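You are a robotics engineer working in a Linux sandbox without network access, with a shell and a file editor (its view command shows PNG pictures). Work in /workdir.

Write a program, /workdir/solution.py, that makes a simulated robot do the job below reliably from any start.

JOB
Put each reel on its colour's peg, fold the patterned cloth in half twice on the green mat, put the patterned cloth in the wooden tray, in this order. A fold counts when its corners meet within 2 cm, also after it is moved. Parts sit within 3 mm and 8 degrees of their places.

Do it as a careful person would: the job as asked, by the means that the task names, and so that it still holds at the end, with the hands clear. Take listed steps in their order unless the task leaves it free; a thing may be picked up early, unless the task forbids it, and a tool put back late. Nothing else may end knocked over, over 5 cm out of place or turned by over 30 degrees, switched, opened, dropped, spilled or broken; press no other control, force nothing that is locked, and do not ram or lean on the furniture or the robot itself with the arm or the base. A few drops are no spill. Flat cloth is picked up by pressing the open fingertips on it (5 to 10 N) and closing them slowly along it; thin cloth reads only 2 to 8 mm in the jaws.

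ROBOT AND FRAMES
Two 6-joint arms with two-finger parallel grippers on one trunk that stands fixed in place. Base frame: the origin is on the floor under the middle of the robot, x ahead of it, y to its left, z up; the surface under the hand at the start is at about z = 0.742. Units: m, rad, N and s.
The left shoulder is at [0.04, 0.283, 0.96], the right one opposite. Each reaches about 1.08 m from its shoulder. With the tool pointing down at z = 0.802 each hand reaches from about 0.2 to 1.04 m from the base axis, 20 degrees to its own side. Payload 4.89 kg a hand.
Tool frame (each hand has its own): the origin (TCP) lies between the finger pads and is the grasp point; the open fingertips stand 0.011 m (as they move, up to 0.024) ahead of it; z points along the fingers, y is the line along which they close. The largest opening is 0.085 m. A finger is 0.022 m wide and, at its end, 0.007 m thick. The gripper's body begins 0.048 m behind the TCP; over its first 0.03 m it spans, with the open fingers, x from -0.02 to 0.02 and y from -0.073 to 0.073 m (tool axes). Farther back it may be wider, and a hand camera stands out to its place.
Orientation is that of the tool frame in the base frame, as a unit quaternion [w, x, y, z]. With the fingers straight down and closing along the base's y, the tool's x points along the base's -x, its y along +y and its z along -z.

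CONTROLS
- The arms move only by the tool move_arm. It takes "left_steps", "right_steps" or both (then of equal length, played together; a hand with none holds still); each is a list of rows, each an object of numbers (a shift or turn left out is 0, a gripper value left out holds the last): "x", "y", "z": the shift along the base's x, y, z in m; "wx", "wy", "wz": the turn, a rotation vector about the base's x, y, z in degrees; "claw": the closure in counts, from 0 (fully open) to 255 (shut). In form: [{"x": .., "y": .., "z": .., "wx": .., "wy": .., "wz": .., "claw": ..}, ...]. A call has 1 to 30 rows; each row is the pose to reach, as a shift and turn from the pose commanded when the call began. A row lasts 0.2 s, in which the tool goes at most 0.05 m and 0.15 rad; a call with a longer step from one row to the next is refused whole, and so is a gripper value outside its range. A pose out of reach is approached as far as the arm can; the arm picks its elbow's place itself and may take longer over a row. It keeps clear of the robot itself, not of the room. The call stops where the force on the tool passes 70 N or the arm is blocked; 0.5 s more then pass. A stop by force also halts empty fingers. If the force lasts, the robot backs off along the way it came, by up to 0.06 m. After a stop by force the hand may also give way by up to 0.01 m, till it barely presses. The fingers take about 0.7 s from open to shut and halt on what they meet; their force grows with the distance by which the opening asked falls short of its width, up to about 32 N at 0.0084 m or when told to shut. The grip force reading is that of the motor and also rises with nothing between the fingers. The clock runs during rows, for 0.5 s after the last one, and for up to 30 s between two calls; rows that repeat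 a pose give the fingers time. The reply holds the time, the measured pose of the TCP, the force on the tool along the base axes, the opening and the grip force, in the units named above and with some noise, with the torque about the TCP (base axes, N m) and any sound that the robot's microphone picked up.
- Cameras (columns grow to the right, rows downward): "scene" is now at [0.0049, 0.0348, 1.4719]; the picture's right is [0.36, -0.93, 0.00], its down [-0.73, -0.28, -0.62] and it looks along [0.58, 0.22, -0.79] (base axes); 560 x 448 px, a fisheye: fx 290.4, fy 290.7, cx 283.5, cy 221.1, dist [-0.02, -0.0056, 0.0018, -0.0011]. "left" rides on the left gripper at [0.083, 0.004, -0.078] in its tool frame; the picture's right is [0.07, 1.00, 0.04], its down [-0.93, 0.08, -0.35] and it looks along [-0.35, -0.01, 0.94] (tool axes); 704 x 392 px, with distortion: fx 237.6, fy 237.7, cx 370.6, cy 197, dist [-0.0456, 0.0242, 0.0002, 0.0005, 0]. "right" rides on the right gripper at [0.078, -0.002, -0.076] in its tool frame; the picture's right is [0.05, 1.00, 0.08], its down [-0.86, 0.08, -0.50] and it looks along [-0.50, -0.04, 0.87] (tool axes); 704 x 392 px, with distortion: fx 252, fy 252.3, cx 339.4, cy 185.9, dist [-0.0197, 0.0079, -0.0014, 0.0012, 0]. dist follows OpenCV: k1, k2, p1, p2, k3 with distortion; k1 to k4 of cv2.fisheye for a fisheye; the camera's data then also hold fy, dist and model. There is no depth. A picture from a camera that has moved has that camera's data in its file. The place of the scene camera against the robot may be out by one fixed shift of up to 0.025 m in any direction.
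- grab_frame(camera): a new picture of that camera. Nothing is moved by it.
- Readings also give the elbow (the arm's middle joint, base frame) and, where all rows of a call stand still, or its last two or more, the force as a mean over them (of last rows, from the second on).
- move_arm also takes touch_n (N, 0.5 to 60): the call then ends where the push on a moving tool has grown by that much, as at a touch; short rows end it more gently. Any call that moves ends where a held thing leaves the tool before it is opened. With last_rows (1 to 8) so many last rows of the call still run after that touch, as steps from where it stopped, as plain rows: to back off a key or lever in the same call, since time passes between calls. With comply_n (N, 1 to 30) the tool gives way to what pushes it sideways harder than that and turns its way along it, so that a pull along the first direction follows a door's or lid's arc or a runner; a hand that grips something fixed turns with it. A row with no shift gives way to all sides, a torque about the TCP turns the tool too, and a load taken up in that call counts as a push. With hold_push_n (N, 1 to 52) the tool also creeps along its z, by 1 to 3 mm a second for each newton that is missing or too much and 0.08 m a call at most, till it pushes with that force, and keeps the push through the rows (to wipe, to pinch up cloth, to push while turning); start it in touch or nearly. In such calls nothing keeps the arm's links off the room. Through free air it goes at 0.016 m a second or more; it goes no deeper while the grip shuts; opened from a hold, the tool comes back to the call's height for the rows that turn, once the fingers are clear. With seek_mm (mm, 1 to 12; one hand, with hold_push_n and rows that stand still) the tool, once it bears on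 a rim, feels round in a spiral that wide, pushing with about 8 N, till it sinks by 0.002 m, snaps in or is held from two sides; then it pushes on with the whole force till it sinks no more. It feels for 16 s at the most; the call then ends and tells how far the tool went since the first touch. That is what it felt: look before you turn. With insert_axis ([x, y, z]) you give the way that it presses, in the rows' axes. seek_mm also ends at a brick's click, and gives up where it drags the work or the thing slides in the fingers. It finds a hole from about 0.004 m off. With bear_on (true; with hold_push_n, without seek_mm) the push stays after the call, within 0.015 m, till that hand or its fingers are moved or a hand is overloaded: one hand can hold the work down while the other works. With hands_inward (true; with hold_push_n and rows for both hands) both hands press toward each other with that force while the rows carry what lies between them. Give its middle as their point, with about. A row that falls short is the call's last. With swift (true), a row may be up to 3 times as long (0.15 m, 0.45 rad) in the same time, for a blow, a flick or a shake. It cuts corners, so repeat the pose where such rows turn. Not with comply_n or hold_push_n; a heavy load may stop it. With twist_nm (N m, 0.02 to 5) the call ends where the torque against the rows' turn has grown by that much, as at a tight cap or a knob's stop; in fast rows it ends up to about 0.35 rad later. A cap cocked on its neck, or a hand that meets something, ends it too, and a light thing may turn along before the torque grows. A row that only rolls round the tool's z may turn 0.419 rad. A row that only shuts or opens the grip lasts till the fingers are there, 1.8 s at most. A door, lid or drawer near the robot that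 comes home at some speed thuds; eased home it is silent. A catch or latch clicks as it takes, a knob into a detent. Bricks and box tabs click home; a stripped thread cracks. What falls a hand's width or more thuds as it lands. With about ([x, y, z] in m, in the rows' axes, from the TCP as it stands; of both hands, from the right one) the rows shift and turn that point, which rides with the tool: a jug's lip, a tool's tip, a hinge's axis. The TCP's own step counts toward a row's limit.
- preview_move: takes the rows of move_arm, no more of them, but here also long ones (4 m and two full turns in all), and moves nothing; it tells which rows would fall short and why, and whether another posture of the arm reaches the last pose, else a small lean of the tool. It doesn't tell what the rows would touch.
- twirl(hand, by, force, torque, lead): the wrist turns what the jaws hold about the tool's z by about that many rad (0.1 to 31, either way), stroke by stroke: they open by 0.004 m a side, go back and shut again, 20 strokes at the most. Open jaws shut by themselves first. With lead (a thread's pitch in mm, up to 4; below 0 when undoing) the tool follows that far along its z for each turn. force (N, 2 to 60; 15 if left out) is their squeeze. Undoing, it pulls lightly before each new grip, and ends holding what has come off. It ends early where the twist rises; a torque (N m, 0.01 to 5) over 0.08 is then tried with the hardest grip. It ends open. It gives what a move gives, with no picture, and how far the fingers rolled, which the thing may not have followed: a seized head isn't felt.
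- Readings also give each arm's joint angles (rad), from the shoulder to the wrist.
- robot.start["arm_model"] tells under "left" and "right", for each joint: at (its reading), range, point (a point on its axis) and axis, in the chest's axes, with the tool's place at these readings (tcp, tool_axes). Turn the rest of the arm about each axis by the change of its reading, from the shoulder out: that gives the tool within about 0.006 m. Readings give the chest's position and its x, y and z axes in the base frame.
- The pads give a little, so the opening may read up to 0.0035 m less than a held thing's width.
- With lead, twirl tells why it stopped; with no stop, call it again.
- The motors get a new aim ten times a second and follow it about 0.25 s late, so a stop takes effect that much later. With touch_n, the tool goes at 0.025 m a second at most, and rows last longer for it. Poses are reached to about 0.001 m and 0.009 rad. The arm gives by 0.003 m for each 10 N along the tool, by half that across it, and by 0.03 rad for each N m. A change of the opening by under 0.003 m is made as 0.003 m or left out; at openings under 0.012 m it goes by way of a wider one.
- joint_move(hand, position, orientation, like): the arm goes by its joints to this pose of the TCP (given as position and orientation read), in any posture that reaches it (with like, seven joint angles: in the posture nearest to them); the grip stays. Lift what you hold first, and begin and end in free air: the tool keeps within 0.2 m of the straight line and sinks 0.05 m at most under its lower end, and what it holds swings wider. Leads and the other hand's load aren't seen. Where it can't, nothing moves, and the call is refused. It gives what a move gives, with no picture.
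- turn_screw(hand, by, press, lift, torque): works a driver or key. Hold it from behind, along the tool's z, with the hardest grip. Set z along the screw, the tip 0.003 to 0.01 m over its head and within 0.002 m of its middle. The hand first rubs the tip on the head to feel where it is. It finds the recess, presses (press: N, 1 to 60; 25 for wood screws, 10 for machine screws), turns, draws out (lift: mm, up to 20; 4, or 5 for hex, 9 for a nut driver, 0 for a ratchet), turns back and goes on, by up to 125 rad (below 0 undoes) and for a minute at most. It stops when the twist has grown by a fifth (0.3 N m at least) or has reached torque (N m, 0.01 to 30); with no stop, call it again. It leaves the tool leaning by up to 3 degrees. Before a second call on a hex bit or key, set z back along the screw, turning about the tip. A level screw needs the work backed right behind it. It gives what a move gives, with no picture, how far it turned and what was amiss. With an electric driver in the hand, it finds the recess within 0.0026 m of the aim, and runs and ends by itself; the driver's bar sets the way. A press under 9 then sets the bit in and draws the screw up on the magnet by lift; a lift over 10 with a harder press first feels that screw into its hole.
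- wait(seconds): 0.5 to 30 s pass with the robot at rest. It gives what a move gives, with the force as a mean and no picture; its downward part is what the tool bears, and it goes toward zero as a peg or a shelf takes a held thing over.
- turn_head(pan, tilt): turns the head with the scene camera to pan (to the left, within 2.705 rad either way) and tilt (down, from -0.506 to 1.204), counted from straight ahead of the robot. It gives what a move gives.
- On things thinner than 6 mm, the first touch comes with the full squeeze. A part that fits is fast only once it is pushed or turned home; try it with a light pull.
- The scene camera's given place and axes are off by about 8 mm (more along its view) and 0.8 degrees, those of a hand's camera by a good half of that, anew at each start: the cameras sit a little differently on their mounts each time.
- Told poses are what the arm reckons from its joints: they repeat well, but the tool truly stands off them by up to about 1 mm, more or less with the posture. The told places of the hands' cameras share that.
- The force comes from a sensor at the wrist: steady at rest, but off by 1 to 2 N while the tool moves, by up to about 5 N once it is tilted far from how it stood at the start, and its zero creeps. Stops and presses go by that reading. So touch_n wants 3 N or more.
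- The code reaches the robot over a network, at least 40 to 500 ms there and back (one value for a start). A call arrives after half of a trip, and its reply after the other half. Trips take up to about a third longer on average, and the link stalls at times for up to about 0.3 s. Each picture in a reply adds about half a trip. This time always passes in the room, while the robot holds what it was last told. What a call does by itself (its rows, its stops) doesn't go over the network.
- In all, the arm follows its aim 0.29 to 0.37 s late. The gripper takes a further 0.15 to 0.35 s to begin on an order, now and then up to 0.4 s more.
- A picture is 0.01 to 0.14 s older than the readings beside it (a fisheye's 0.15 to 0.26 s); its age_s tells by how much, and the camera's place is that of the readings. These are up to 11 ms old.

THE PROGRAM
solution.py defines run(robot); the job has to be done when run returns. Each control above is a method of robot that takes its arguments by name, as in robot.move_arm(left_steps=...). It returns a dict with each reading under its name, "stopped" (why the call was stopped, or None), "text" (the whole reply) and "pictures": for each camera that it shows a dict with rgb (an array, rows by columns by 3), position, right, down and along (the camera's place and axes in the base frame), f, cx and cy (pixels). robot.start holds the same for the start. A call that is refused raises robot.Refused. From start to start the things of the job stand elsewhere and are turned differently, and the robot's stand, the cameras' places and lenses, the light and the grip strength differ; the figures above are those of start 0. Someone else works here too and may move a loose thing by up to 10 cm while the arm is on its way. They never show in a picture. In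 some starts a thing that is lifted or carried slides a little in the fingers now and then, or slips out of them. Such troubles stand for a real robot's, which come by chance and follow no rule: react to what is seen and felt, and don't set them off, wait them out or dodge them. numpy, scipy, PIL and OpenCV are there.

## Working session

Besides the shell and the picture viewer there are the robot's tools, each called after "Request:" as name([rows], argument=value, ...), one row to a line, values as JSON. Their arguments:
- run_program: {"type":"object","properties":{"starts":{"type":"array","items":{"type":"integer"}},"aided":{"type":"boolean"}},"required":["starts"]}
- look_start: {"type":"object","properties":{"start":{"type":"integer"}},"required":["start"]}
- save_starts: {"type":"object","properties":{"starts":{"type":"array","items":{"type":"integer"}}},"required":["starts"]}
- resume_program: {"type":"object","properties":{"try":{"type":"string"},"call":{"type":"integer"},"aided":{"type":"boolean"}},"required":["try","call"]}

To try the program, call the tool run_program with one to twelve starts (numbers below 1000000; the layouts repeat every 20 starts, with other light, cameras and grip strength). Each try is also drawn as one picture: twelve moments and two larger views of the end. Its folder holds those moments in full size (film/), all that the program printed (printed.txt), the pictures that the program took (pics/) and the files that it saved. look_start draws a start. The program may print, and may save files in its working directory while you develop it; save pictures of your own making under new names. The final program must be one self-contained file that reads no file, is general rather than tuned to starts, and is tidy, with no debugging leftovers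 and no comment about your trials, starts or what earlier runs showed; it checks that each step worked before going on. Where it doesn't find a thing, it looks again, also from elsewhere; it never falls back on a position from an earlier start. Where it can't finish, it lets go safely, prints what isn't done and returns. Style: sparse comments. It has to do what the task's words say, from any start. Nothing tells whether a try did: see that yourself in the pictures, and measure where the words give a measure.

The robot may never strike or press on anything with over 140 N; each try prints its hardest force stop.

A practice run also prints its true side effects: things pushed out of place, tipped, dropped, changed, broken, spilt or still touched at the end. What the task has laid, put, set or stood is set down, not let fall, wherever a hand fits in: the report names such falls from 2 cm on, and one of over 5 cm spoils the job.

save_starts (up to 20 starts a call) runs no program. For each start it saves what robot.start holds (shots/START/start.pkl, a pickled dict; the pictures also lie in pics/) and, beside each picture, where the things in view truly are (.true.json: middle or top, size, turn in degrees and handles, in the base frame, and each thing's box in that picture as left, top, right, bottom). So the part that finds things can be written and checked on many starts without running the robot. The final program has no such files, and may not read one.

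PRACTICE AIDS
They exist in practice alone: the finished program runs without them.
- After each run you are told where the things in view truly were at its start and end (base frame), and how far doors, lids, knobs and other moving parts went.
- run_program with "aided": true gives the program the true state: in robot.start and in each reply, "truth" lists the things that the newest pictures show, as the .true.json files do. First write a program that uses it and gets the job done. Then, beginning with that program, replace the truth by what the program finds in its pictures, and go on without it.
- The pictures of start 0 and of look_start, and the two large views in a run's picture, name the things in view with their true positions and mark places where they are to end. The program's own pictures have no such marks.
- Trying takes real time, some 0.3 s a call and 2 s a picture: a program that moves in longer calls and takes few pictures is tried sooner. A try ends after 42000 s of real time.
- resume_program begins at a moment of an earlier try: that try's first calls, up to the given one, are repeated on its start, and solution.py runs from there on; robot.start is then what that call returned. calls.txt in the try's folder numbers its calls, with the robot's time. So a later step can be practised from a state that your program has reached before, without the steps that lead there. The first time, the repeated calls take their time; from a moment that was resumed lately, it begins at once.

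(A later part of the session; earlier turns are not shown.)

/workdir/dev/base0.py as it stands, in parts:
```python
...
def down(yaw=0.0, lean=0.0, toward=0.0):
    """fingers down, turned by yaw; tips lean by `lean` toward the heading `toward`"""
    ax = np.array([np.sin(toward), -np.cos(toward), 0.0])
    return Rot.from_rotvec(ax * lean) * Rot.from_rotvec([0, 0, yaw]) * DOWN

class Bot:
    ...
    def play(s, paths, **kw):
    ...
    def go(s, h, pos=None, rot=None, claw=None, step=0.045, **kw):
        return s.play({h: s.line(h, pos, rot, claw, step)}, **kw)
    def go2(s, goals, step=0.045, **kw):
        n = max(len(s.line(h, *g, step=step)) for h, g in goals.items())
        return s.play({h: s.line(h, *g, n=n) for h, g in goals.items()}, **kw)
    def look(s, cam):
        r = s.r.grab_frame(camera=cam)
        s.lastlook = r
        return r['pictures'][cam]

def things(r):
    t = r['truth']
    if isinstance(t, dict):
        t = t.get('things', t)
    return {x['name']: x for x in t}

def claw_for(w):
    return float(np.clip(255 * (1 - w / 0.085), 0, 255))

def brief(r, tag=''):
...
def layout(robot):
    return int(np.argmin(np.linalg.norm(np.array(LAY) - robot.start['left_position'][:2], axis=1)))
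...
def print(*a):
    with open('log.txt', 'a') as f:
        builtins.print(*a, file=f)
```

Request:
run_program(starts=[0,1,4,11,13,12,8,15], aided=true)

```text
start 0: the program ran to its end; ended at 21 s after 9 calls; force stops 0; side effects: none; picture: runs/005_start0/film.png
truly, at the start (base frame, m): blue thread reel middle [0.511, -0.238, 0.764], turned 43.0 degrees; yellow thread reel middle [0.513, -0.086, 0.764], turned -180.0 degrees; red thread reel middle [0.533, -0.286, 0.764], turned -100.0 degrees; patterned cloth middle [0.649, 0.188, 0.745], its own corners [[0.844, 0.025, 0.744], [0.814, 0.38, 0.744], [0.455, 0.352, 0.744], [0.485, -0.006, 0.744]], 100% lying open; green mat top [0.665, 0.164, 0.744], turned 87.0 degrees; order tray top [0.73, -0.232, 0.748], turned -92.0 degrees; wooden tray middle [0.73, -0.232, 0.758], turned -92.0 degrees; reel holder middle [0.453, -0.223, 0.764], turned -96.0 degrees
truly, at the end (base frame, m): blue thread reel middle [0.511, -0.238, 0.764], turned 43.0 degrees; yellow thread reel middle [0.513, -0.086, 0.764], turned -180.0 degrees; red thread reel middle [0.533, -0.286, 0.764], turned -100.0 degrees; patterned cloth middle [0.647, 0.186, 0.745], its own corners [[0.84, 0.021, 0.744], [0.809, 0.38, 0.744], [0.485, 0.347, 0.747], [0.509, 0.001, 0.744]], 96% lying open; green mat top [0.665, 0.164, 0.744], turned 87.0 degrees; order tray top [0.73, -0.232, 0.748], turned -92.0 degrees; reel holder middle [0.453, -0.223, 0.764], turned -96.0 degrees; wooden tray middle [0.73, -0.232, 0.758], turned -92.0 degrees; teal t-shirt middle [0.673, 0.628, 0.768], its own corners (two of the hem, then the upper outer ends) [[0.69, 0.619, 0.743], [0.659, 0.679, 0.744], [0.639, 0.716, 0.748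], [0.736, 0.552, 0.743]], the middle of its top edge [0.678, 0.743, 0.744], 24% lying open

start 1: the program ran to its end; ended at 18 s after 9 calls; force stops 0; side effects: wax print is still touched; picture: runs/005_start1/film.png
truly, at the start (base frame, m): blue thread reel middle [0.503, -0.255, 0.756], turned -80.0 degrees; yellow thread reel middle [0.604, -0.213, 0.756], turned 123.0 degrees; red thread reel middle [0.538, -0.109, 0.756], turned -39.0 degrees; patterned cloth middle [0.608, 0.254, 0.739], its own corners [[0.822, 0.116, 0.738], [0.748, 0.465, 0.738], [0.395, 0.392, 0.738], [0.47, 0.041, 0.738]], 100% lying open; green mat top [0.623, 0.28, 0.738], turned 95.0 degrees; order tray top [0.765, -0.091, 0.741], turned -77.0 degrees; wooden tray middle [0.765, -0.091, 0.751], turned -77.0 degrees; glue bottle middle [0.899, 0.632, 0.824], turned 101.0 degrees; reel holder middle [0.468, -0.113, 0.756], turned -94.0 degrees
truly, at the end (base frame, m): blue thread reel middle [0.503, -0.255, 0.756], turned -80.0 degrees; yellow thread reel middle [0.604, -0.213, 0.756], turned 123.0 degrees; red thread reel middle [0.538, -0.109, 0.756], turned -39.0 degrees; patterned cloth middle [0.606, 0.268, 0.753], its own corners [[0.795, 0.108, 0.738], [0.761, 0.466, 0.738], [0.478, 0.408, 0.839], [0.466, 0.085, 0.739]], 89% lying open; green mat top [0.623, 0.28, 0.738], turned 95.0 degrees; order tray top [0.765, -0.091, 0.741], turned -77.0 degrees; reel holder middle [0.468, -0.113, 0.756], turned -94.0 degrees; wooden tray middle [0.765, -0.091, 0.751], turned -77.0 degrees; teal t-shirt middle [0.567, 0.741, 0.762], its own corners (two of the hem, then the upper outer ends) [[0.586, 0.735, 0.737], [0.546, 0.79, 0.738], [0.521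, 0.824, 0.742], [0.64, 0.675, 0.737]], the middle of its top edge [0.556, 0.856, 0.738], 24% lying open

start 4: the program ran to its end; ended at 19 s after 9 calls; force stops 0; side effects: wax print is still touched; picture: runs/005_start4/film.png
truly, at the start (base frame, m): blue thread reel middle [0.48, -0.326, 0.756], turned -170.0 degrees; yellow thread reel middle [0.597, -0.225, 0.756], turned 92.0 degrees; red thread reel middle [0.514, -0.054, 0.756], turned -139.0 degrees; patterned cloth middle [0.686, 0.193, 0.739], its own corners [[0.883, 0.033, 0.738], [0.849, 0.388, 0.738], [0.49, 0.355, 0.738], [0.524, -0.003, 0.738]], 100% lying open; green mat top [0.709, 0.191, 0.738], turned 87.0 degrees; order tray top [0.77, -0.222, 0.741], turned -100.0 degrees; reel holder middle [0.485, -0.194, 0.756], turned -87.0 degrees; wooden tray middle [0.77, -0.222, 0.752], turned -100.0 degrees
truly, at the end (base frame, m): blue thread reel middle [0.48, -0.326, 0.756], turned -170.0 degrees; yellow thread reel middle [0.597, -0.225, 0.756], turned 92.0 degrees; red thread reel middle [0.514, -0.054, 0.756], turned -139.0 degrees; patterned cloth middle [0.685, 0.205, 0.753], its own corners [[0.854, 0.025, 0.738], [0.855, 0.385, 0.738], [0.563, 0.355, 0.838], [0.519, 0.045, 0.739]], 85% lying open; green mat top [0.709, 0.191, 0.738], turned 87.0 degrees; order tray top [0.77, -0.222, 0.741], turned -100.0 degrees; reel holder middle [0.485, -0.194, 0.756], turned -87.0 degrees; wooden tray middle [0.77, -0.222, 0.752], turned -100.0 degrees; teal t-shirt middle [0.72, 0.655, 0.762], its own corners (two of the hem, then the upper outer ends) [[0.737, 0.647, 0.737], [0.706, 0.707, 0.737], [0.686, 0.744, 0.741], [0.782, 0.579, 0.737]], the middle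 of its top edge [0.725, 0.77, 0.737], 24% lying open

start 11: the program ran to its end; ended at 20 s after 9 calls; force stops 0; side effects: wax print is still touched; picture: runs/005_start11/film.png
truly, at the start (base frame, m): blue thread reel middle [0.537, -0.279, 0.761], turned 87.0 degrees; yellow thread reel middle [0.49, -0.426, 0.761], turned 171.0 degrees; red thread reel middle [0.517, -0.359, 0.761], turned -63.0 degrees; patterned cloth middle [0.656, 0.022, 0.743], its own corners [[0.828, -0.165, 0.742], [0.845, 0.191, 0.742], [0.485, 0.209, 0.742], [0.469, -0.15, 0.742]], 100% lying open; green mat top [0.664, 0.051, 0.742], turned 85.0 degrees; order tray top [0.7, -0.332, 0.745], turned -99.0 degrees; reel holder middle [0.437, -0.323, 0.761], turned -95.0 degrees; wooden tray middle [0.7, -0.332, 0.756], turned -99.0 degrees
truly, at the end (base frame, m): blue thread reel middle [0.537, -0.279, 0.761], turned 87.0 degrees; yellow thread reel middle [0.49, -0.426, 0.761], turned 171.0 degrees; red thread reel middle [0.517, -0.359, 0.761], turned -63.0 degrees; patterned cloth middle [0.662, 0.035, 0.757], its own corners [[0.799, -0.168, 0.742], [0.86, 0.186, 0.742], [0.592, 0.206, 0.826], [0.49, -0.106, 0.742]], 84% lying open; green mat top [0.664, 0.051, 0.742], turned 85.0 degrees; order tray top [0.7, -0.332, 0.745], turned -99.0 degrees; wooden tray middle [0.7, -0.332, 0.756], turned -99.0 degrees; reel holder middle [0.437, -0.323, 0.761], turned -95.0 degrees; teal t-shirt middle [0.693, 0.515, 0.766], its own corners (two of the hem, then the upper outer ends) [[0.71, 0.505, 0.741], [0.681, 0.566, 0.741], [0.663, 0.604, 0.745], [0.752, 0.436, 0.741]], the middle of its top edge [0.702, 0.629, 0.741], 24% lying open;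 spray bottle middle [0.97, 0.375, 0.875], turned 170.0 degrees

start 13: the program ran to its end; ended at 22 s after 9 calls; force stops 0; side effects: none; picture: runs/005_start13/film.png
truly, at the start (base frame, m): blue thread reel middle [0.512, -0.167, 0.76], turned 139.0 degrees; yellow thread reel middle [0.515, -0.294, 0.76], turned -11.0 degrees; red thread reel middle [0.486, -0.4, 0.76], turned 39.0 degrees; patterned cloth middle [0.703, 0.082, 0.742], its own corners [[0.893, -0.086, 0.742], [0.874, 0.269, 0.742], [0.515, 0.252, 0.742], [0.533, -0.107, 0.742]], 100% lying open; green mat top [0.683, 0.089, 0.742], turned 85.0 degrees; order tray top [0.69, -0.302, 0.745], turned -97.0 degrees; reel holder middle [0.45, -0.286, 0.76], turned -101.0 degrees; wooden tray middle [0.69, -0.302, 0.754], turned -97.0 degrees
truly, at the end (base frame, m): blue thread reel middle [0.512, -0.167, 0.76], turned 139.0 degrees; yellow thread reel middle [0.515, -0.294, 0.76], turned -11.0 degrees; red thread reel middle [0.486, -0.4, 0.76], turned 39.0 degrees; patterned cloth middle [0.699, 0.086, 0.743], its own corners [[0.885, -0.086, 0.742], [0.868, 0.273, 0.742], [0.54, 0.249, 0.742], [0.559, -0.09, 0.742]], 98% lying open; green mat top [0.683, 0.089, 0.742], turned 85.0 degrees; order tray top [0.69, -0.302, 0.745], turned -97.0 degrees; wooden tray middle [0.69, -0.302, 0.754], turned -97.0 degrees; reel holder middle [0.45, -0.286, 0.76], turned -101.0 degrees; teal t-shirt middle [0.714, 0.552, 0.765], its own corners (two of the hem, then the upper outer ends) [[0.731, 0.542, 0.741], [0.702, 0.604, 0.741], [0.684, 0.642, 0.745], [0.773, 0.473, 0.74]], the middle of its top edge [0.724, 0.666, 0.741], 24% lying open

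start 12: the program ran to its end; ended at 20 s after 9 calls; force stops 0; side effects: wax print is still touched; picture: runs/005_start12/film.png
truly, at the start (base frame, m): blue thread reel middle [0.557, -0.378, 0.763], turned -26.0 degrees; yellow thread reel middle [0.588, -0.118, 0.763], turned 122.0 degrees; red thread reel middle [0.619, -0.188, 0.763], turned -146.0 degrees; patterned cloth middle [0.701, 0.127, 0.743], its own corners [[0.87, -0.063, 0.743], [0.893, 0.293, 0.743], [0.534, 0.318, 0.743], [0.51, -0.041, 0.743]], 100% lying open; green mat top [0.728, 0.125, 0.743], turned 85.0 degrees; order tray top [0.787, -0.276, 0.746], turned -102.0 degrees; reel holder middle [0.506, -0.244, 0.763], turned -106.0 degrees; wooden tray middle [0.787, -0.276, 0.755], turned -102.0 degrees
truly, at the end (base frame, m): blue thread reel middle [0.557, -0.378, 0.763], turned -26.0 degrees; yellow thread reel middle [0.588, -0.118, 0.763], turned 122.0 degrees; red thread reel middle [0.619, -0.188, 0.763], turned -146.0 degrees; patterned cloth middle [0.712, 0.128, 0.768], its own corners [[0.866, -0.064, 0.743], [0.893, 0.294, 0.743], [0.619, 0.31, 0.844], [0.592, -0.034, 0.836]], 83% lying open; green mat top [0.728, 0.125, 0.743], turned 85.0 degrees; order tray top [0.787, -0.276, 0.746], turned -102.0 degrees; reel holder middle [0.506, -0.244, 0.763], turned -106.0 degrees; wooden tray middle [0.787, -0.276, 0.755], turned -102.0 degrees; teal t-shirt middle [0.757, 0.588, 0.766], its own corners (two of the hem, then the upper outer ends) [[0.774, 0.579, 0.742], [0.745, 0.64, 0.742], [0.726, 0.678, 0.746], [0.816, 0.51, 0.742]], the middle of its top edge [0.766, 0.703, 0.742], 24% lying open; spray bottle middle [0.978, 0.532, 0.876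], turned 102.0 degrees

start 8: the program ran to its end; ended at 19 s after 9 calls; force stops 0; side effects: wax print is still touched; picture: runs/005_start8/film.png
truly, at the start (base frame, m): blue thread reel middle [0.624, -0.442, 0.766], turned -121.0 degrees; yellow thread reel middle [0.612, -0.255, 0.766], turned 4.0 degrees; red thread reel middle [0.575, -0.441, 0.766], turned -9.0 degrees; patterned cloth middle [0.689, 0.089, 0.746], its own corners [[0.873, -0.085, 0.746], [0.865, 0.272, 0.746], [0.505, 0.265, 0.746], [0.513, -0.095, 0.746]], 100% lying open; green mat top [0.679, 0.07, 0.746], turned 93.0 degrees; order tray top [0.793, -0.321, 0.748], turned -81.0 degrees; reel holder middle [0.516, -0.332, 0.766], turned -92.0 degrees; wooden tray middle [0.793, -0.321, 0.758], turned -81.0 degrees
truly, at the end (base frame, m): blue thread reel middle [0.624, -0.442, 0.766], turned -121.0 degrees; yellow thread reel middle [0.612, -0.255, 0.766], turned 4.0 degrees; red thread reel middle [0.575, -0.441, 0.766], turned -9.0 degrees; patterned cloth middle [0.69, 0.104, 0.76], its own corners [[0.845, -0.09, 0.746], [0.882, 0.268, 0.746], [0.59, 0.266, 0.846], [0.518, -0.048, 0.746]], 89% lying open; green mat top [0.679, 0.07, 0.746], turned 93.0 degrees; order tray top [0.793, -0.321, 0.748], turned -81.0 degrees; reel holder middle [0.516, -0.332, 0.766], turned -92.0 degrees; teal t-shirt middle [0.642, 0.533, 0.769], its own corners (two of the hem, then the upper outer ends) [[0.66, 0.526, 0.745], [0.623, 0.583, 0.745], [0.599, 0.618, 0.749], [0.712, 0.464, 0.744]], the middle of its top edge [0.635, 0.648, 0.745], 24% lying open; wooden tray middle [0.793, -0.321, 0.758], turned -81.0 degrees

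start 15: the program ran to its end; ended at 22 s after 9 calls; force stops 0; side effects: none; picture: runs/005_start15/film.png
truly, at the start (base frame, m): blue thread reel middle [0.622, -0.242, 0.767], turned 71.0 degrees; yellow thread reel middle [0.612, -0.454, 0.767], turned -54.0 degrees; red thread reel middle [0.575, -0.333, 0.767], turned 160.0 degrees; patterned cloth middle [0.718, 0.052, 0.748], its own corners [[0.901, -0.124, 0.748], [0.896, 0.232, 0.748], [0.536, 0.23, 0.748], [0.541, -0.13, 0.748]], 100% lying open; green mat top [0.69, 0.032, 0.747], turned 86.0 degrees; order tray top [0.8, -0.365, 0.751], turned -108.0 degrees; reel holder middle [0.468, -0.339, 0.767], turned -106.0 degrees; wooden tray middle [0.8, -0.365, 0.761], turned -108.0 degrees
truly, at the end (base frame, m): blue thread reel middle [0.622, -0.242, 0.767], turned 71.0 degrees; yellow thread reel middle [0.612, -0.454, 0.767], turned -54.0 degrees; red thread reel middle [0.575, -0.333, 0.767], turned 160.0 degrees; patterned cloth middle [0.714, 0.053, 0.749], its own corners [[0.891, -0.128, 0.748], [0.893, 0.232, 0.748], [0.567, 0.228, 0.748], [0.566, -0.115, 0.748]], 97% lying open; green mat top [0.69, 0.032, 0.747], turned 86.0 degrees; order tray top [0.8, -0.365, 0.751], turned -108.0 degrees; reel holder middle [0.468, -0.339, 0.767], turned -106.0 degrees; teal t-shirt middle [0.709, 0.496, 0.771], its own corners (two of the hem, then the upper outer ends) [[0.726, 0.487, 0.747], [0.696, 0.548, 0.747], [0.676, 0.585, 0.751], [0.77, 0.419, 0.746]], the middle of its top edge [0.716, 0.611, 0.747], 24% lying open; wooden tray middle [0.8, -0.365, 0.761], turned -108.0 degrees
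```

```bash
cd /workdir; for s in 0 1 4 11 13 12 8 15; do echo == $s; grep -v cloth runs/005_start$s/log.txt | sed 's/F \[[^]]*\]//g'; done
```

```text
== 0
pinch t 10.8 l [0.4688, 0.333, 0.7791]  op 0.0453 r [0.5191, 0.017, 0.7689]  op 0.0012 
pinch t 16.7 l [0.4914, 0.3348, 0.769]  op 0.0007 r [0.5189, 0.0169, 0.7692]  op 0.0012 
up t 18.4 l [0.4985, 0.3353, 0.797]  op 0.0 r [0.526, 0.0178, 0.7987]  op 0.0 stopped in row 4 (left hand): the held thing left the tool; the comman
up t 20.2 l [0.5385, 0.3385, 0.8574]  op 0.0 r [0.5665, 0.021, 0.8588]  op 0.0 
49.980655908584595
== 1
pinch t 9.7 l [0.4325, 0.3791, 0.7633]  op 0.0015 r [0.4777, 0.0634, 0.7731]  op 0.0453 
pinch t 14.8 l [0.4326, 0.3792, 0.7633]  op 0.0015 r [0.4991, 0.0691, 0.7629]  op 0.0 
up t 16.5 l [0.4422, 0.3813, 0.8033]  op 0.0015 r [0.5097, 0.0697, 0.7995]  op 0.0 
up t 17.9 l [0.4819, 0.3894, 0.8632]  op 0.0015 r [0.5485, 0.0782, 0.8601]  op 0.0 
58.102710008621216
== 4
pinch t 10.0 l [0.5278, 0.3232, 0.7627]  op 0.0015 r [0.5325, 0.0326, 0.7729]  op 0.0452 
pinch t 15.4 l [0.5277, 0.3231, 0.7629]  op 0.0015 r [0.5546, 0.0358, 0.7626]  op 0.0 
up t 17.2 l [0.5383, 0.3242, 0.8026]  op 0.0015 r [0.5648, 0.0355, 0.7991]  op 0.0 
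up t 18.8 l [0.5779, 0.3282, 0.8624]  op 0.0015 r [0.6048, 0.0398, 0.8588]  op 0.0 
61.076223611831665
== 11
pinch t 11.3 l [0.5434, 0.1852, 0.7669]  op 0.0019 r [0.5074, -0.1324, 0.7775]  op 0.0451 
pinch t 16.5 l [0.5433, 0.1853, 0.7671]  op 0.0019 r [0.5303, -0.1333, 0.7666]  op 0.0 
up t 18.2 l [0.5534, 0.1847, 0.807]  op 0.0019 r [0.54, -0.1342, 0.8043]  op 0.0 
up t 19.7 l [0.5937, 0.1828, 0.8669]  op 0.0019 r [0.5801, -0.1362, 0.8642]  op 0.0 
62.68372106552124
== 13
pinch t 10.9 l [0.5505, 0.2455, 0.766]  op 0.0 r [0.545, -0.0981, 0.7773]  op 0.0451 
pinch t 16.9 l [0.5504, 0.2455, 0.7662]  op 0.0 r [0.567, -0.0966, 0.7664]  op 0.0 
up t 19.0 l [0.56, 0.2456, 0.8059]  op 0.0 r [0.5772, -0.0966, 0.8042]  op 0.0 
up t 20.9 l [0.6003, 0.2476, 0.866]  op 0.0 r [0.6173, -0.095, 0.8632]  op 0.0 
44.62525701522827
== 12
pinch t 10.4 l [0.5677, 0.2955, 0.7677]  op 0.0015 r [0.5235, -0.0216, 0.778]  op 0.0453 
pinch t 16.0 l [0.5675, 0.2955, 0.768]  op 0.0015 r [0.5457, -0.0226, 0.7668]  op 0.0009 
up t 17.9 l [0.5779, 0.2946, 0.8074]  op 0.0015 r [0.5558, -0.0244, 0.8025]  op 0.0009 
up t 19.6 l [0.6182, 0.2919, 0.8679]  op 0.0015 r [0.5962, -0.027, 0.8622]  op 0.0009 
66.19169759750366
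== 8
pinch t 10.1 l [0.5397, 0.2454, 0.7705]  op 0.0017 r [0.5248, -0.0749, 0.781]  op 0.0452 
pinch t 15.5 l [0.5396, 0.2454, 0.7706]  op 0.002 r [0.5476, -0.0747, 0.7705]  op 0.0 
up t 17.3 l [0.5501, 0.2463, 0.8107]  op 0.002 r [0.5577, -0.0741, 0.8088]  op 0.0 
up t 18.9 l [0.5897, 0.2467, 0.8707]  op 0.002 r [0.5974, -0.0739, 0.8691]  op 0.0 
61.224238872528076
== 15
pinch t 11.1 l [0.5703, 0.2098, 0.7723]  op 0.0016 r [0.5531, -0.1096, 0.7827]  op 0.0452 
pinch t 17.5 l [0.5702, 0.2098, 0.7726]  op 0.002 r [0.5747, -0.1093, 0.7721]  op 0.0016 
up t 19.4 l [0.5803, 0.2101, 0.8124]  op 0.002 r [0.5847, -0.1097, 0.8087]  op 0.002 
up t 21.1 l [0.6207, 0.2096, 0.872]  op 0.002 r [0.6245, -0.1088, 0.8693]  op 0.002 
48.36083459854126
```

```bash
cd /workdir; python3 -c "
from PIL import Image
a=Image.open('runs/003_start0/pics/015_right.png').crop((330,90,704,300)).resize((1496,840),Image.LANCZOS)
b=Image.open('runs/004_start11/pics/010_right.png').crop((270,160,400,240)).resize((780,480),Image.LANCZOS)
c=Image.open('runs/003_start0/pics/011_right.png').crop((310,160,430,240)).resize((720,480),Image.LANCZOS)
M=Image.new('RGB',(1500,1320));M.paste(a,(0,0));M.paste(b,(0,840));M.paste(c,(780,840));M.save('/tmp/m.png')"
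```

```text
(no output)
```

View /tmp/m.png

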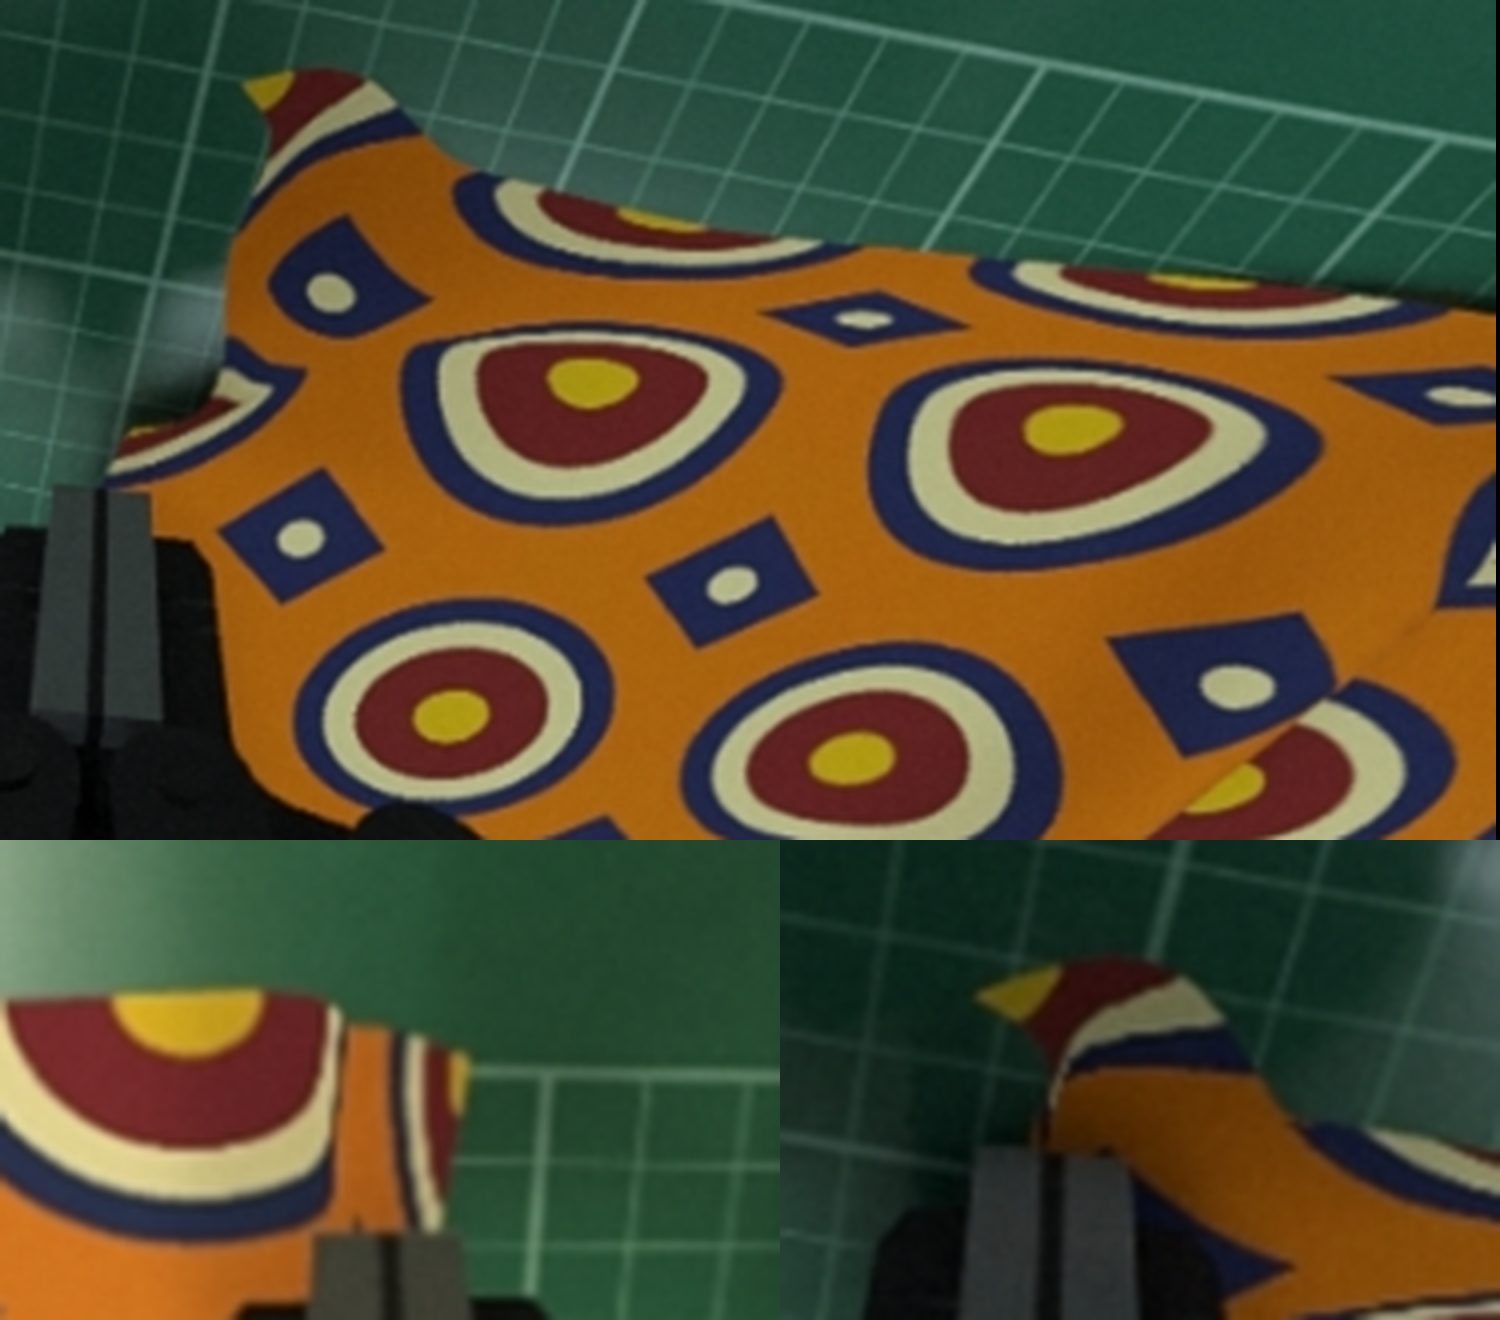

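```bash
cd /workdir; for s in 0 1 12; do echo == $s; head -4 runs/005_start$s/log.txt; done
cat > dev/e5.py <<'E'

def run(robot):
    b = Bot(robot)
    T = things(robot.start)
    w, d, still, side, n, push, ang = {
      0: (0.085, 0.075, 1, 0.02, 24, 7, 0),
      1: (0.065, 0.055, 1, 0.026, 20, 10, 0),
      4: (0.045, 0.035, 1, 0.026, 4, 10, 0),
      11: (0.065, 0.075, 0, 0.026, 20, 10, 0),
      13: (0.065, 0.06, 1, 0.0, 20, 8, 45),
      12: (0.045, 0.06, 1, 0.0, 14, 8, 45),
      8: (0.045, 0.035, 1, 0.026, 14, 15, 0),
      15: (0.055, 0.045, 1, 0.05, 14, 8, 0),
      }[layout(robot)]
    C = np.array(T['patterned cloth']['own_corners'])
    near = sorted(sorted(C.tolist())[:2], key=lambda p: -p[1]); far = sorted(sorted(C.tolist())[2:], key=lambda p: -p[1])
    N = dict(left=np.array(near[0]), right=np.array(near[1])); F = dict(left=np.array(far[0]), right=np.array(far[1]))
    u = F['left'] - N['left']; u /= np.linalg.norm(u); v = np.cross([0, 0, 1], u)
    yaw = np.arctan2(u[1], u[0]); ang = np.radians(ang)
    R = dict(left=down(yaw - np.pi / 2 - ang), right=down(yaw + np.pi / 2 + ang))
    if ang: R = dict(left=down(yaw + np.pi / 2 - ang), right=down(yaw - np.pi / 2 + ang))
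    U = dict(left=u * np.cos(ang) - v * np.sin(ang), right=u * np.cos(ang) + v * np.sin(ang))
    E = dict(left=N['left'] - v * side, right=N['right'] + v * side)
    G = {h: E[h] + U[h] * (d - w / 2) for h in H}
    t0 = time.time()
    b.go2({h: (G[h] + Z * 0.14, R[h], claw_for(w)) for h in H})
    b.go2({h: (G[h] + Z * 0.035, R[h], claw_for(w)) for h in H})
    for h in H:
        b.go(h, G[h], touch_n=4)
    brief(b.play({h: [(*b.cmd[h], None)] * 2 + [(b.cmd[h][0] + U[h] * still * (w - x) / 2, R[h], claw_for(x)) for x in np.linspace(w, 0, n + 1)[1:]] for h in H}, hold_push_n=push), 'pinch')
    print(b.last['left_gripper_force'], b.last['right_gripper_force'])
    brief(b.go2({h: (b.cmd[h][0] + Z * 0.04 + u * 0.01, None, None) for h in H}, step=0.01), 'up')
    brief(b.go2({h: (b.cmd[h][0] + Z * 0.06 + u * 0.04, None, None) for h in H}, step=0.02), 'up')
    b.look('right')
    print(time.time() - t0)
E
cat dev/base0.py dev/e5.py > solution.py
```

```text
== 0
pinch t 10.8 l [0.4688, 0.333, 0.7791] F [0.03, -0.36, 0.32] op 0.0453 r [0.5191, 0.017, 0.7689] F [-2.36, 1.16, 6.98] op 0.0012 
     cloth [[0.838, 0.018, 0.744], [0.81, 0.376, 0.744], [0.451, 0.346, 0.744], [0.518, 0.0, 0.744]] 0.99 0.758
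pinch t 16.7 l [0.4914, 0.3348, 0.769] F [-1.28, -0.13, 6.55] op 0.0007 r [0.5189, 0.0169, 0.7692] F [-0.08, 0.59, -0.63] op 0.0012 
     cloth [[0.84, 0.022, 0.744], [0.808, 0.38, 0.744], [0.489, 0.346, 0.744], [0.513, 0.0, 0.744]] 0.96 0.759
== 1
pinch t 9.7 l [0.4325, 0.3791, 0.7633] F [-1.63, 0.34, 7.14] op 0.0015 r [0.4777, 0.0634, 0.7731] F [-0.25, 0.29, 0.18] op 0.0453 
     cloth [[0.817, 0.119, 0.738], [0.742, 0.47, 0.738], [0.429, 0.398, 0.739], [0.464, 0.046, 0.738]] 1.0 0.753
pinch t 14.8 l [0.4326, 0.3792, 0.7633] F [-0.26, 0.76, 0.73] op 0.0015 r [0.4991, 0.0691, 0.7629] F [-1.84, -0.39, 7.0] op 0.0 
     cloth [[0.815, 0.113, 0.738], [0.744, 0.466, 0.738], [0.429, 0.398, 0.739], [0.501, 0.059, 0.738]] 0.96 0.756
== 12
pinch t 10.4 l [0.5677, 0.2955, 0.7677] F [-2.44, 0.93, 9.97] op 0.0015 r [0.5235, -0.0216, 0.778] F [0.34, -0.08, 0.46] op 0.0453 
     cloth [[0.865, -0.06, 0.743], [0.89, 0.298, 0.743], [0.569, 0.314, 0.744], [0.506, -0.032, 0.743]] 0.99 0.759
pinch t 16.0 l [0.5675, 0.2955, 0.768] F [-0.31, 0.56, -0.34] op 0.0015 r [0.5457, -0.0226, 0.7668] F [-1.86, -0.15, 10.3] op 0.0009 
     cloth [[0.864, -0.064, 0.743], [0.892, 0.294, 0.743], [0.569, 0.314, 0.744], [0.544, -0.03, 0.743]] 0.96 0.76
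```

Request:
run_program(starts=[0,1,4,11,13,12,8,15], aided=true)

```text
start 0: the program ran to its end; ended at 20 s after 8 calls; force stops 0; side effects: wax print is still touched; picture: runs/006_start0/film.png
truly, at the start (base frame, m): blue thread reel middle [0.511, -0.238, 0.764], turned 43.0 degrees; yellow thread reel middle [0.513, -0.086, 0.764], turned -180.0 degrees; red thread reel middle [0.533, -0.286, 0.764], turned -100.0 degrees; patterned cloth middle [0.649, 0.188, 0.745], its own corners [[0.844, 0.025, 0.744], [0.814, 0.38, 0.744], [0.455, 0.352, 0.744], [0.485, -0.006, 0.744]], 100% lying open; green mat top [0.665, 0.164, 0.744], turned 87.0 degrees; order tray top [0.73, -0.232, 0.748], turned -92.0 degrees; wooden tray middle [0.73, -0.232, 0.758], turned -92.0 degrees; reel holder middle [0.453, -0.223, 0.764], turned -96.0 degrees
truly, at the end (base frame, m): blue thread reel middle [0.511, -0.238, 0.764], turned 43.0 degrees; yellow thread reel middle [0.513, -0.086, 0.764], turned -180.0 degrees; red thread reel middle [0.533, -0.286, 0.764], turned -100.0 degrees; patterned cloth middle [0.673, 0.191, 0.782], its own corners [[0.843, 0.025, 0.744], [0.812, 0.382, 0.744], [0.58, 0.359, 0.842], [0.605, 0.021, 0.836]], 71% lying open; green mat top [0.665, 0.164, 0.744], turned 87.0 degrees; order tray top [0.73, -0.232, 0.748], turned -92.0 degrees; wooden tray middle [0.73, -0.232, 0.758], turned -92.0 degrees; reel holder middle [0.453, -0.223, 0.764], turned -96.0 degrees; teal t-shirt middle [0.673, 0.628, 0.768], its own corners (two of the hem, then the upper outer ends) [[0.69, 0.619, 0.743], [0.659, 0.679, 0.744], [0.639, 0.716, 0.748], [0.736, 0.552, 0.743]], the middle of its top edge [0.678, 0.743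, 0.744], 24% lying open

start 1: the program ran to its end; ended at 16 s after 8 calls; force stops 0; side effects: wax print is still touched; picture: runs/006_start1/film.png
truly, at the start (base frame, m): blue thread reel middle [0.503, -0.255, 0.756], turned -80.0 degrees; yellow thread reel middle [0.604, -0.213, 0.756], turned 123.0 degrees; red thread reel middle [0.538, -0.109, 0.756], turned -39.0 degrees; patterned cloth middle [0.608, 0.254, 0.739], its own corners [[0.822, 0.116, 0.738], [0.748, 0.465, 0.738], [0.395, 0.392, 0.738], [0.47, 0.041, 0.738]], 100% lying open; green mat top [0.623, 0.28, 0.738], turned 95.0 degrees; order tray top [0.765, -0.091, 0.741], turned -77.0 degrees; wooden tray middle [0.765, -0.091, 0.751], turned -77.0 degrees; glue bottle middle [0.899, 0.632, 0.824], turned 101.0 degrees; reel holder middle [0.468, -0.113, 0.756], turned -94.0 degrees
truly, at the end (base frame, m): blue thread reel middle [0.503, -0.255, 0.756], turned -80.0 degrees; yellow thread reel middle [0.604, -0.213, 0.756], turned 123.0 degrees; red thread reel middle [0.538, -0.109, 0.756], turned -39.0 degrees; patterned cloth middle [0.615, 0.264, 0.751], its own corners [[0.804, 0.104, 0.738], [0.768, 0.462, 0.738], [0.492, 0.409, 0.814], [0.49, 0.08, 0.738]], 87% lying open; green mat top [0.623, 0.28, 0.738], turned 95.0 degrees; order tray top [0.765, -0.091, 0.741], turned -77.0 degrees; reel holder middle [0.468, -0.113, 0.756], turned -94.0 degrees; wooden tray middle [0.765, -0.091, 0.751], turned -77.0 degrees; teal t-shirt middle [0.567, 0.741, 0.762], its own corners (two of the hem, then the upper outer ends) [[0.586, 0.735, 0.737], [0.546, 0.79, 0.738], [0.521, 0.824, 0.742], [0.64, 0.675, 0.737]], the middle of its top edge [0.556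, 0.856, 0.738], 24% lying open

start 4: the program ran to its end; ended at 13 s after 8 calls; force stops 0; side effects: wax print is still touched; picture: runs/006_start4/film.png
truly, at the start (base frame, m): blue thread reel middle [0.48, -0.326, 0.756], turned -170.0 degrees; yellow thread reel middle [0.597, -0.225, 0.756], turned 92.0 degrees; red thread reel middle [0.514, -0.054, 0.756], turned -139.0 degrees; patterned cloth middle [0.686, 0.193, 0.739], its own corners [[0.883, 0.033, 0.738], [0.849, 0.388, 0.738], [0.49, 0.355, 0.738], [0.524, -0.003, 0.738]], 100% lying open; green mat top [0.709, 0.191, 0.738], turned 87.0 degrees; order tray top [0.77, -0.222, 0.741], turned -100.0 degrees; reel holder middle [0.485, -0.194, 0.756], turned -87.0 degrees; wooden tray middle [0.77, -0.222, 0.752], turned -100.0 degrees
truly, at the end (base frame, m): blue thread reel middle [0.48, -0.326, 0.756], turned -170.0 degrees; yellow thread reel middle [0.597, -0.225, 0.756], turned 92.0 degrees; red thread reel middle [0.514, -0.054, 0.756], turned -139.0 degrees; patterned cloth middle [0.69, 0.201, 0.748], its own corners [[0.867, 0.026, 0.738], [0.86, 0.385, 0.738], [0.571, 0.361, 0.818], [0.534, 0.025, 0.739]], 88% lying open; green mat top [0.709, 0.191, 0.738], turned 87.0 degrees; order tray top [0.77, -0.222, 0.741], turned -100.0 degrees; reel holder middle [0.485, -0.194, 0.756], turned -87.0 degrees; wooden tray middle [0.77, -0.222, 0.752], turned -100.0 degrees; teal t-shirt middle [0.72, 0.655, 0.762], its own corners (two of the hem, then the upper outer ends) [[0.737, 0.647, 0.737], [0.706, 0.707, 0.737], [0.686, 0.744, 0.741], [0.782, 0.579, 0.737]], the middle of its top edge [0.725, 0.77, 0.737], 24% lying open

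start 11: the program ran to its end; ended at 27 s after 8 calls; force stops 0; side effects: wax print is still touched; picture: runs/006_start11/film.png
truly, at the start (base frame, m): blue thread reel middle [0.537, -0.279, 0.761], turned 87.0 degrees; yellow thread reel middle [0.49, -0.426, 0.761], turned 171.0 degrees; red thread reel middle [0.517, -0.359, 0.761], turned -63.0 degrees; patterned cloth middle [0.656, 0.022, 0.743], its own corners [[0.828, -0.165, 0.742], [0.845, 0.191, 0.742], [0.485, 0.209, 0.742], [0.469, -0.15, 0.742]], 100% lying open; green mat top [0.664, 0.051, 0.742], turned 85.0 degrees; order tray top [0.7, -0.332, 0.745], turned -99.0 degrees; reel holder middle [0.437, -0.323, 0.761], turned -95.0 degrees; wooden tray middle [0.7, -0.332, 0.756], turned -99.0 degrees
truly, at the end (base frame, m): blue thread reel middle [0.537, -0.279, 0.761], turned 87.0 degrees; yellow thread reel middle [0.49, -0.426, 0.761], turned 171.0 degrees; red thread reel middle [0.517, -0.359, 0.761], turned -63.0 degrees; patterned cloth middle [0.649, 0.022, 0.777], its own corners [[0.793, -0.165, 0.742], [0.812, 0.194, 0.742], [0.571, 0.201, 0.837], [0.546, -0.15, 0.837]], 69% lying open; green mat top [0.664, 0.051, 0.742], turned 85.0 degrees; order tray top [0.7, -0.332, 0.745], turned -99.0 degrees; reel holder middle [0.437, -0.323, 0.761], turned -95.0 degrees; wooden tray middle [0.7, -0.332, 0.756], turned -99.0 degrees; teal t-shirt middle [0.693, 0.515, 0.766], its own corners (two of the hem, then the upper outer ends) [[0.71, 0.505, 0.741], [0.681, 0.566, 0.741], [0.663, 0.604, 0.745], [0.752, 0.436, 0.741]], the middle of its top edge [0.702, 0.629, 0.741], 24% lying open; spray bottle middle [0.97, 0.375, 0.875], turned 170.0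 degrees

start 13: the program ran to its end; ended at 18 s after 8 calls; force stops 0; side effects: wax print is still touched; picture: runs/006_start13/film.png
truly, at the start (base frame, m): blue thread reel middle [0.512, -0.167, 0.76], turned 139.0 degrees; yellow thread reel middle [0.515, -0.294, 0.76], turned -11.0 degrees; red thread reel middle [0.486, -0.4, 0.76], turned 39.0 degrees; patterned cloth middle [0.703, 0.082, 0.742], its own corners [[0.893, -0.086, 0.742], [0.874, 0.269, 0.742], [0.515, 0.252, 0.742], [0.533, -0.107, 0.742]], 100% lying open; green mat top [0.683, 0.089, 0.742], turned 85.0 degrees; order tray top [0.69, -0.302, 0.745], turned -97.0 degrees; reel holder middle [0.45, -0.286, 0.76], turned -101.0 degrees; wooden tray middle [0.69, -0.302, 0.754], turned -97.0 degrees
truly, at the end (base frame, m): blue thread reel middle [0.512, -0.167, 0.76], turned 139.0 degrees; yellow thread reel middle [0.515, -0.294, 0.76], turned -11.0 degrees; red thread reel middle [0.486, -0.4, 0.76], turned 39.0 degrees; patterned cloth middle [0.705, 0.094, 0.752], its own corners [[0.868, -0.092, 0.742], [0.887, 0.267, 0.742], [0.605, 0.213, 0.824], [0.552, -0.044, 0.742]], 87% lying open; green mat top [0.683, 0.089, 0.742], turned 85.0 degrees; order tray top [0.69, -0.302, 0.745], turned -97.0 degrees; wooden tray middle [0.69, -0.302, 0.754], turned -97.0 degrees; reel holder middle [0.45, -0.286, 0.76], turned -101.0 degrees; teal t-shirt middle [0.714, 0.552, 0.765], its own corners (two of the hem, then the upper outer ends) [[0.731, 0.542, 0.741], [0.702, 0.604, 0.741], [0.684, 0.642, 0.745], [0.773, 0.473, 0.74]], the middle of its top edge [0.724, 0.666, 0.741], 24% lying open

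start 12: the program ran to its end; ended at 17 s after 8 calls; force stops 0; side effects: none; picture: runs/006_start12/film.png
truly, at the start (base frame, m): blue thread reel middle [0.557, -0.378, 0.763], turned -26.0 degrees; yellow thread reel middle [0.588, -0.118, 0.763], turned 122.0 degrees; red thread reel middle [0.619, -0.188, 0.763], turned -146.0 degrees; patterned cloth middle [0.701, 0.127, 0.743], its own corners [[0.87, -0.063, 0.743], [0.893, 0.293, 0.743], [0.534, 0.318, 0.743], [0.51, -0.041, 0.743]], 100% lying open; green mat top [0.728, 0.125, 0.743], turned 85.0 degrees; order tray top [0.787, -0.276, 0.746], turned -102.0 degrees; reel holder middle [0.506, -0.244, 0.763], turned -106.0 degrees; wooden tray middle [0.787, -0.276, 0.755], turned -102.0 degrees
truly, at the end (base frame, m): blue thread reel middle [0.557, -0.378, 0.763], turned -26.0 degrees; yellow thread reel middle [0.588, -0.118, 0.763], turned 122.0 degrees; red thread reel middle [0.619, -0.188, 0.763], turned -146.0 degrees; patterned cloth middle [0.696, 0.128, 0.744], its own corners [[0.86, -0.064, 0.743], [0.884, 0.295, 0.743], [0.565, 0.276, 0.743], [0.537, -0.011, 0.743]], 94% lying open; green mat top [0.728, 0.125, 0.743], turned 85.0 degrees; order tray top [0.787, -0.276, 0.746], turned -102.0 degrees; reel holder middle [0.506, -0.244, 0.763], turned -106.0 degrees; wooden tray middle [0.787, -0.276, 0.755], turned -102.0 degrees; teal t-shirt middle [0.757, 0.588, 0.766], its own corners (two of the hem, then the upper outer ends) [[0.774, 0.579, 0.742], [0.745, 0.64, 0.742], [0.726, 0.678, 0.746], [0.816, 0.51, 0.742]], the middle of its top edge [0.766, 0.703, 0.742], 24% lying open; spray bottle middle [0.978, 0.532, 0.876], turned 102.0 degrees

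start 8: the program ran to its end; ended at 15 s after 8 calls; force stops 0; side effects: none; picture: runs/006_start8/film.png
truly, at the start (base frame, m): blue thread reel middle [0.624, -0.442, 0.766], turned -121.0 degrees; yellow thread reel middle [0.612, -0.255, 0.766], turned 4.0 degrees; red thread reel middle [0.575, -0.441, 0.766], turned -9.0 degrees; patterned cloth middle [0.689, 0.089, 0.746], its own corners [[0.873, -0.085, 0.746], [0.865, 0.272, 0.746], [0.505, 0.265, 0.746], [0.513, -0.095, 0.746]], 100% lying open; green mat top [0.679, 0.07, 0.746], turned 93.0 degrees; order tray top [0.793, -0.321, 0.748], turned -81.0 degrees; reel holder middle [0.516, -0.332, 0.766], turned -92.0 degrees; wooden tray middle [0.793, -0.321, 0.758], turned -81.0 degrees
truly, at the end (base frame, m): blue thread reel middle [0.624, -0.442, 0.766], turned -121.0 degrees; yellow thread reel middle [0.612, -0.255, 0.766], turned 4.0 degrees; red thread reel middle [0.575, -0.441, 0.766], turned -9.0 degrees; patterned cloth middle [0.687, 0.087, 0.747], its own corners [[0.867, -0.09, 0.746], [0.863, 0.269, 0.746], [0.533, 0.26, 0.746], [0.538, -0.09, 0.746]], 96% lying open; green mat top [0.679, 0.07, 0.746], turned 93.0 degrees; order tray top [0.793, -0.321, 0.748], turned -81.0 degrees; reel holder middle [0.516, -0.332, 0.766], turned -92.0 degrees; teal t-shirt middle [0.642, 0.533, 0.769], its own corners (two of the hem, then the upper outer ends) [[0.66, 0.526, 0.745], [0.623, 0.583, 0.745], [0.599, 0.618, 0.749], [0.712, 0.464, 0.744]], the middle of its top edge [0.635, 0.648, 0.745], 24% lying open; wooden tray middle [0.793, -0.321, 0.758], turned -81.0 degrees

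start 15: the program ran to its end; ended at 17 s after 8 calls; force stops 0; side effects: wax print is still touched; picture: runs/006_start15/film.png
truly, at the start (base frame, m): blue thread reel middle [0.622, -0.242, 0.767], turned 71.0 degrees; yellow thread reel middle [0.612, -0.454, 0.767], turned -54.0 degrees; red thread reel middle [0.575, -0.333, 0.767], turned 160.0 degrees; patterned cloth middle [0.718, 0.052, 0.748], its own corners [[0.901, -0.124, 0.748], [0.896, 0.232, 0.748], [0.536, 0.23, 0.748], [0.541, -0.13, 0.748]], 100% lying open; green mat top [0.69, 0.032, 0.747], turned 86.0 degrees; order tray top [0.8, -0.365, 0.751], turned -108.0 degrees; reel holder middle [0.468, -0.339, 0.767], turned -106.0 degrees; wooden tray middle [0.8, -0.365, 0.761], turned -108.0 degrees
truly, at the end (base frame, m): blue thread reel middle [0.622, -0.242, 0.767], turned 71.0 degrees; yellow thread reel middle [0.612, -0.454, 0.767], turned -54.0 degrees; red thread reel middle [0.575, -0.333, 0.767], turned 160.0 degrees; patterned cloth middle [0.735, 0.049, 0.776], its own corners [[0.899, -0.131, 0.748], [0.9, 0.227, 0.748], [0.609, 0.217, 0.844], [0.617, -0.116, 0.833]], 79% lying open; green mat top [0.69, 0.032, 0.747], turned 86.0 degrees; order tray top [0.8, -0.365, 0.751], turned -108.0 degrees; reel holder middle [0.468, -0.339, 0.767], turned -106.0 degrees; teal t-shirt middle [0.709, 0.496, 0.771], its own corners (two of the hem, then the upper outer ends) [[0.726, 0.487, 0.747], [0.696, 0.548, 0.747], [0.676, 0.585, 0.751], [0.77, 0.419, 0.746]], the middle of its top edge [0.716, 0.611, 0.747], 24% lying open; wooden tray middle [0.8, -0.365, 0.761], turned -108.0 degrees
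```

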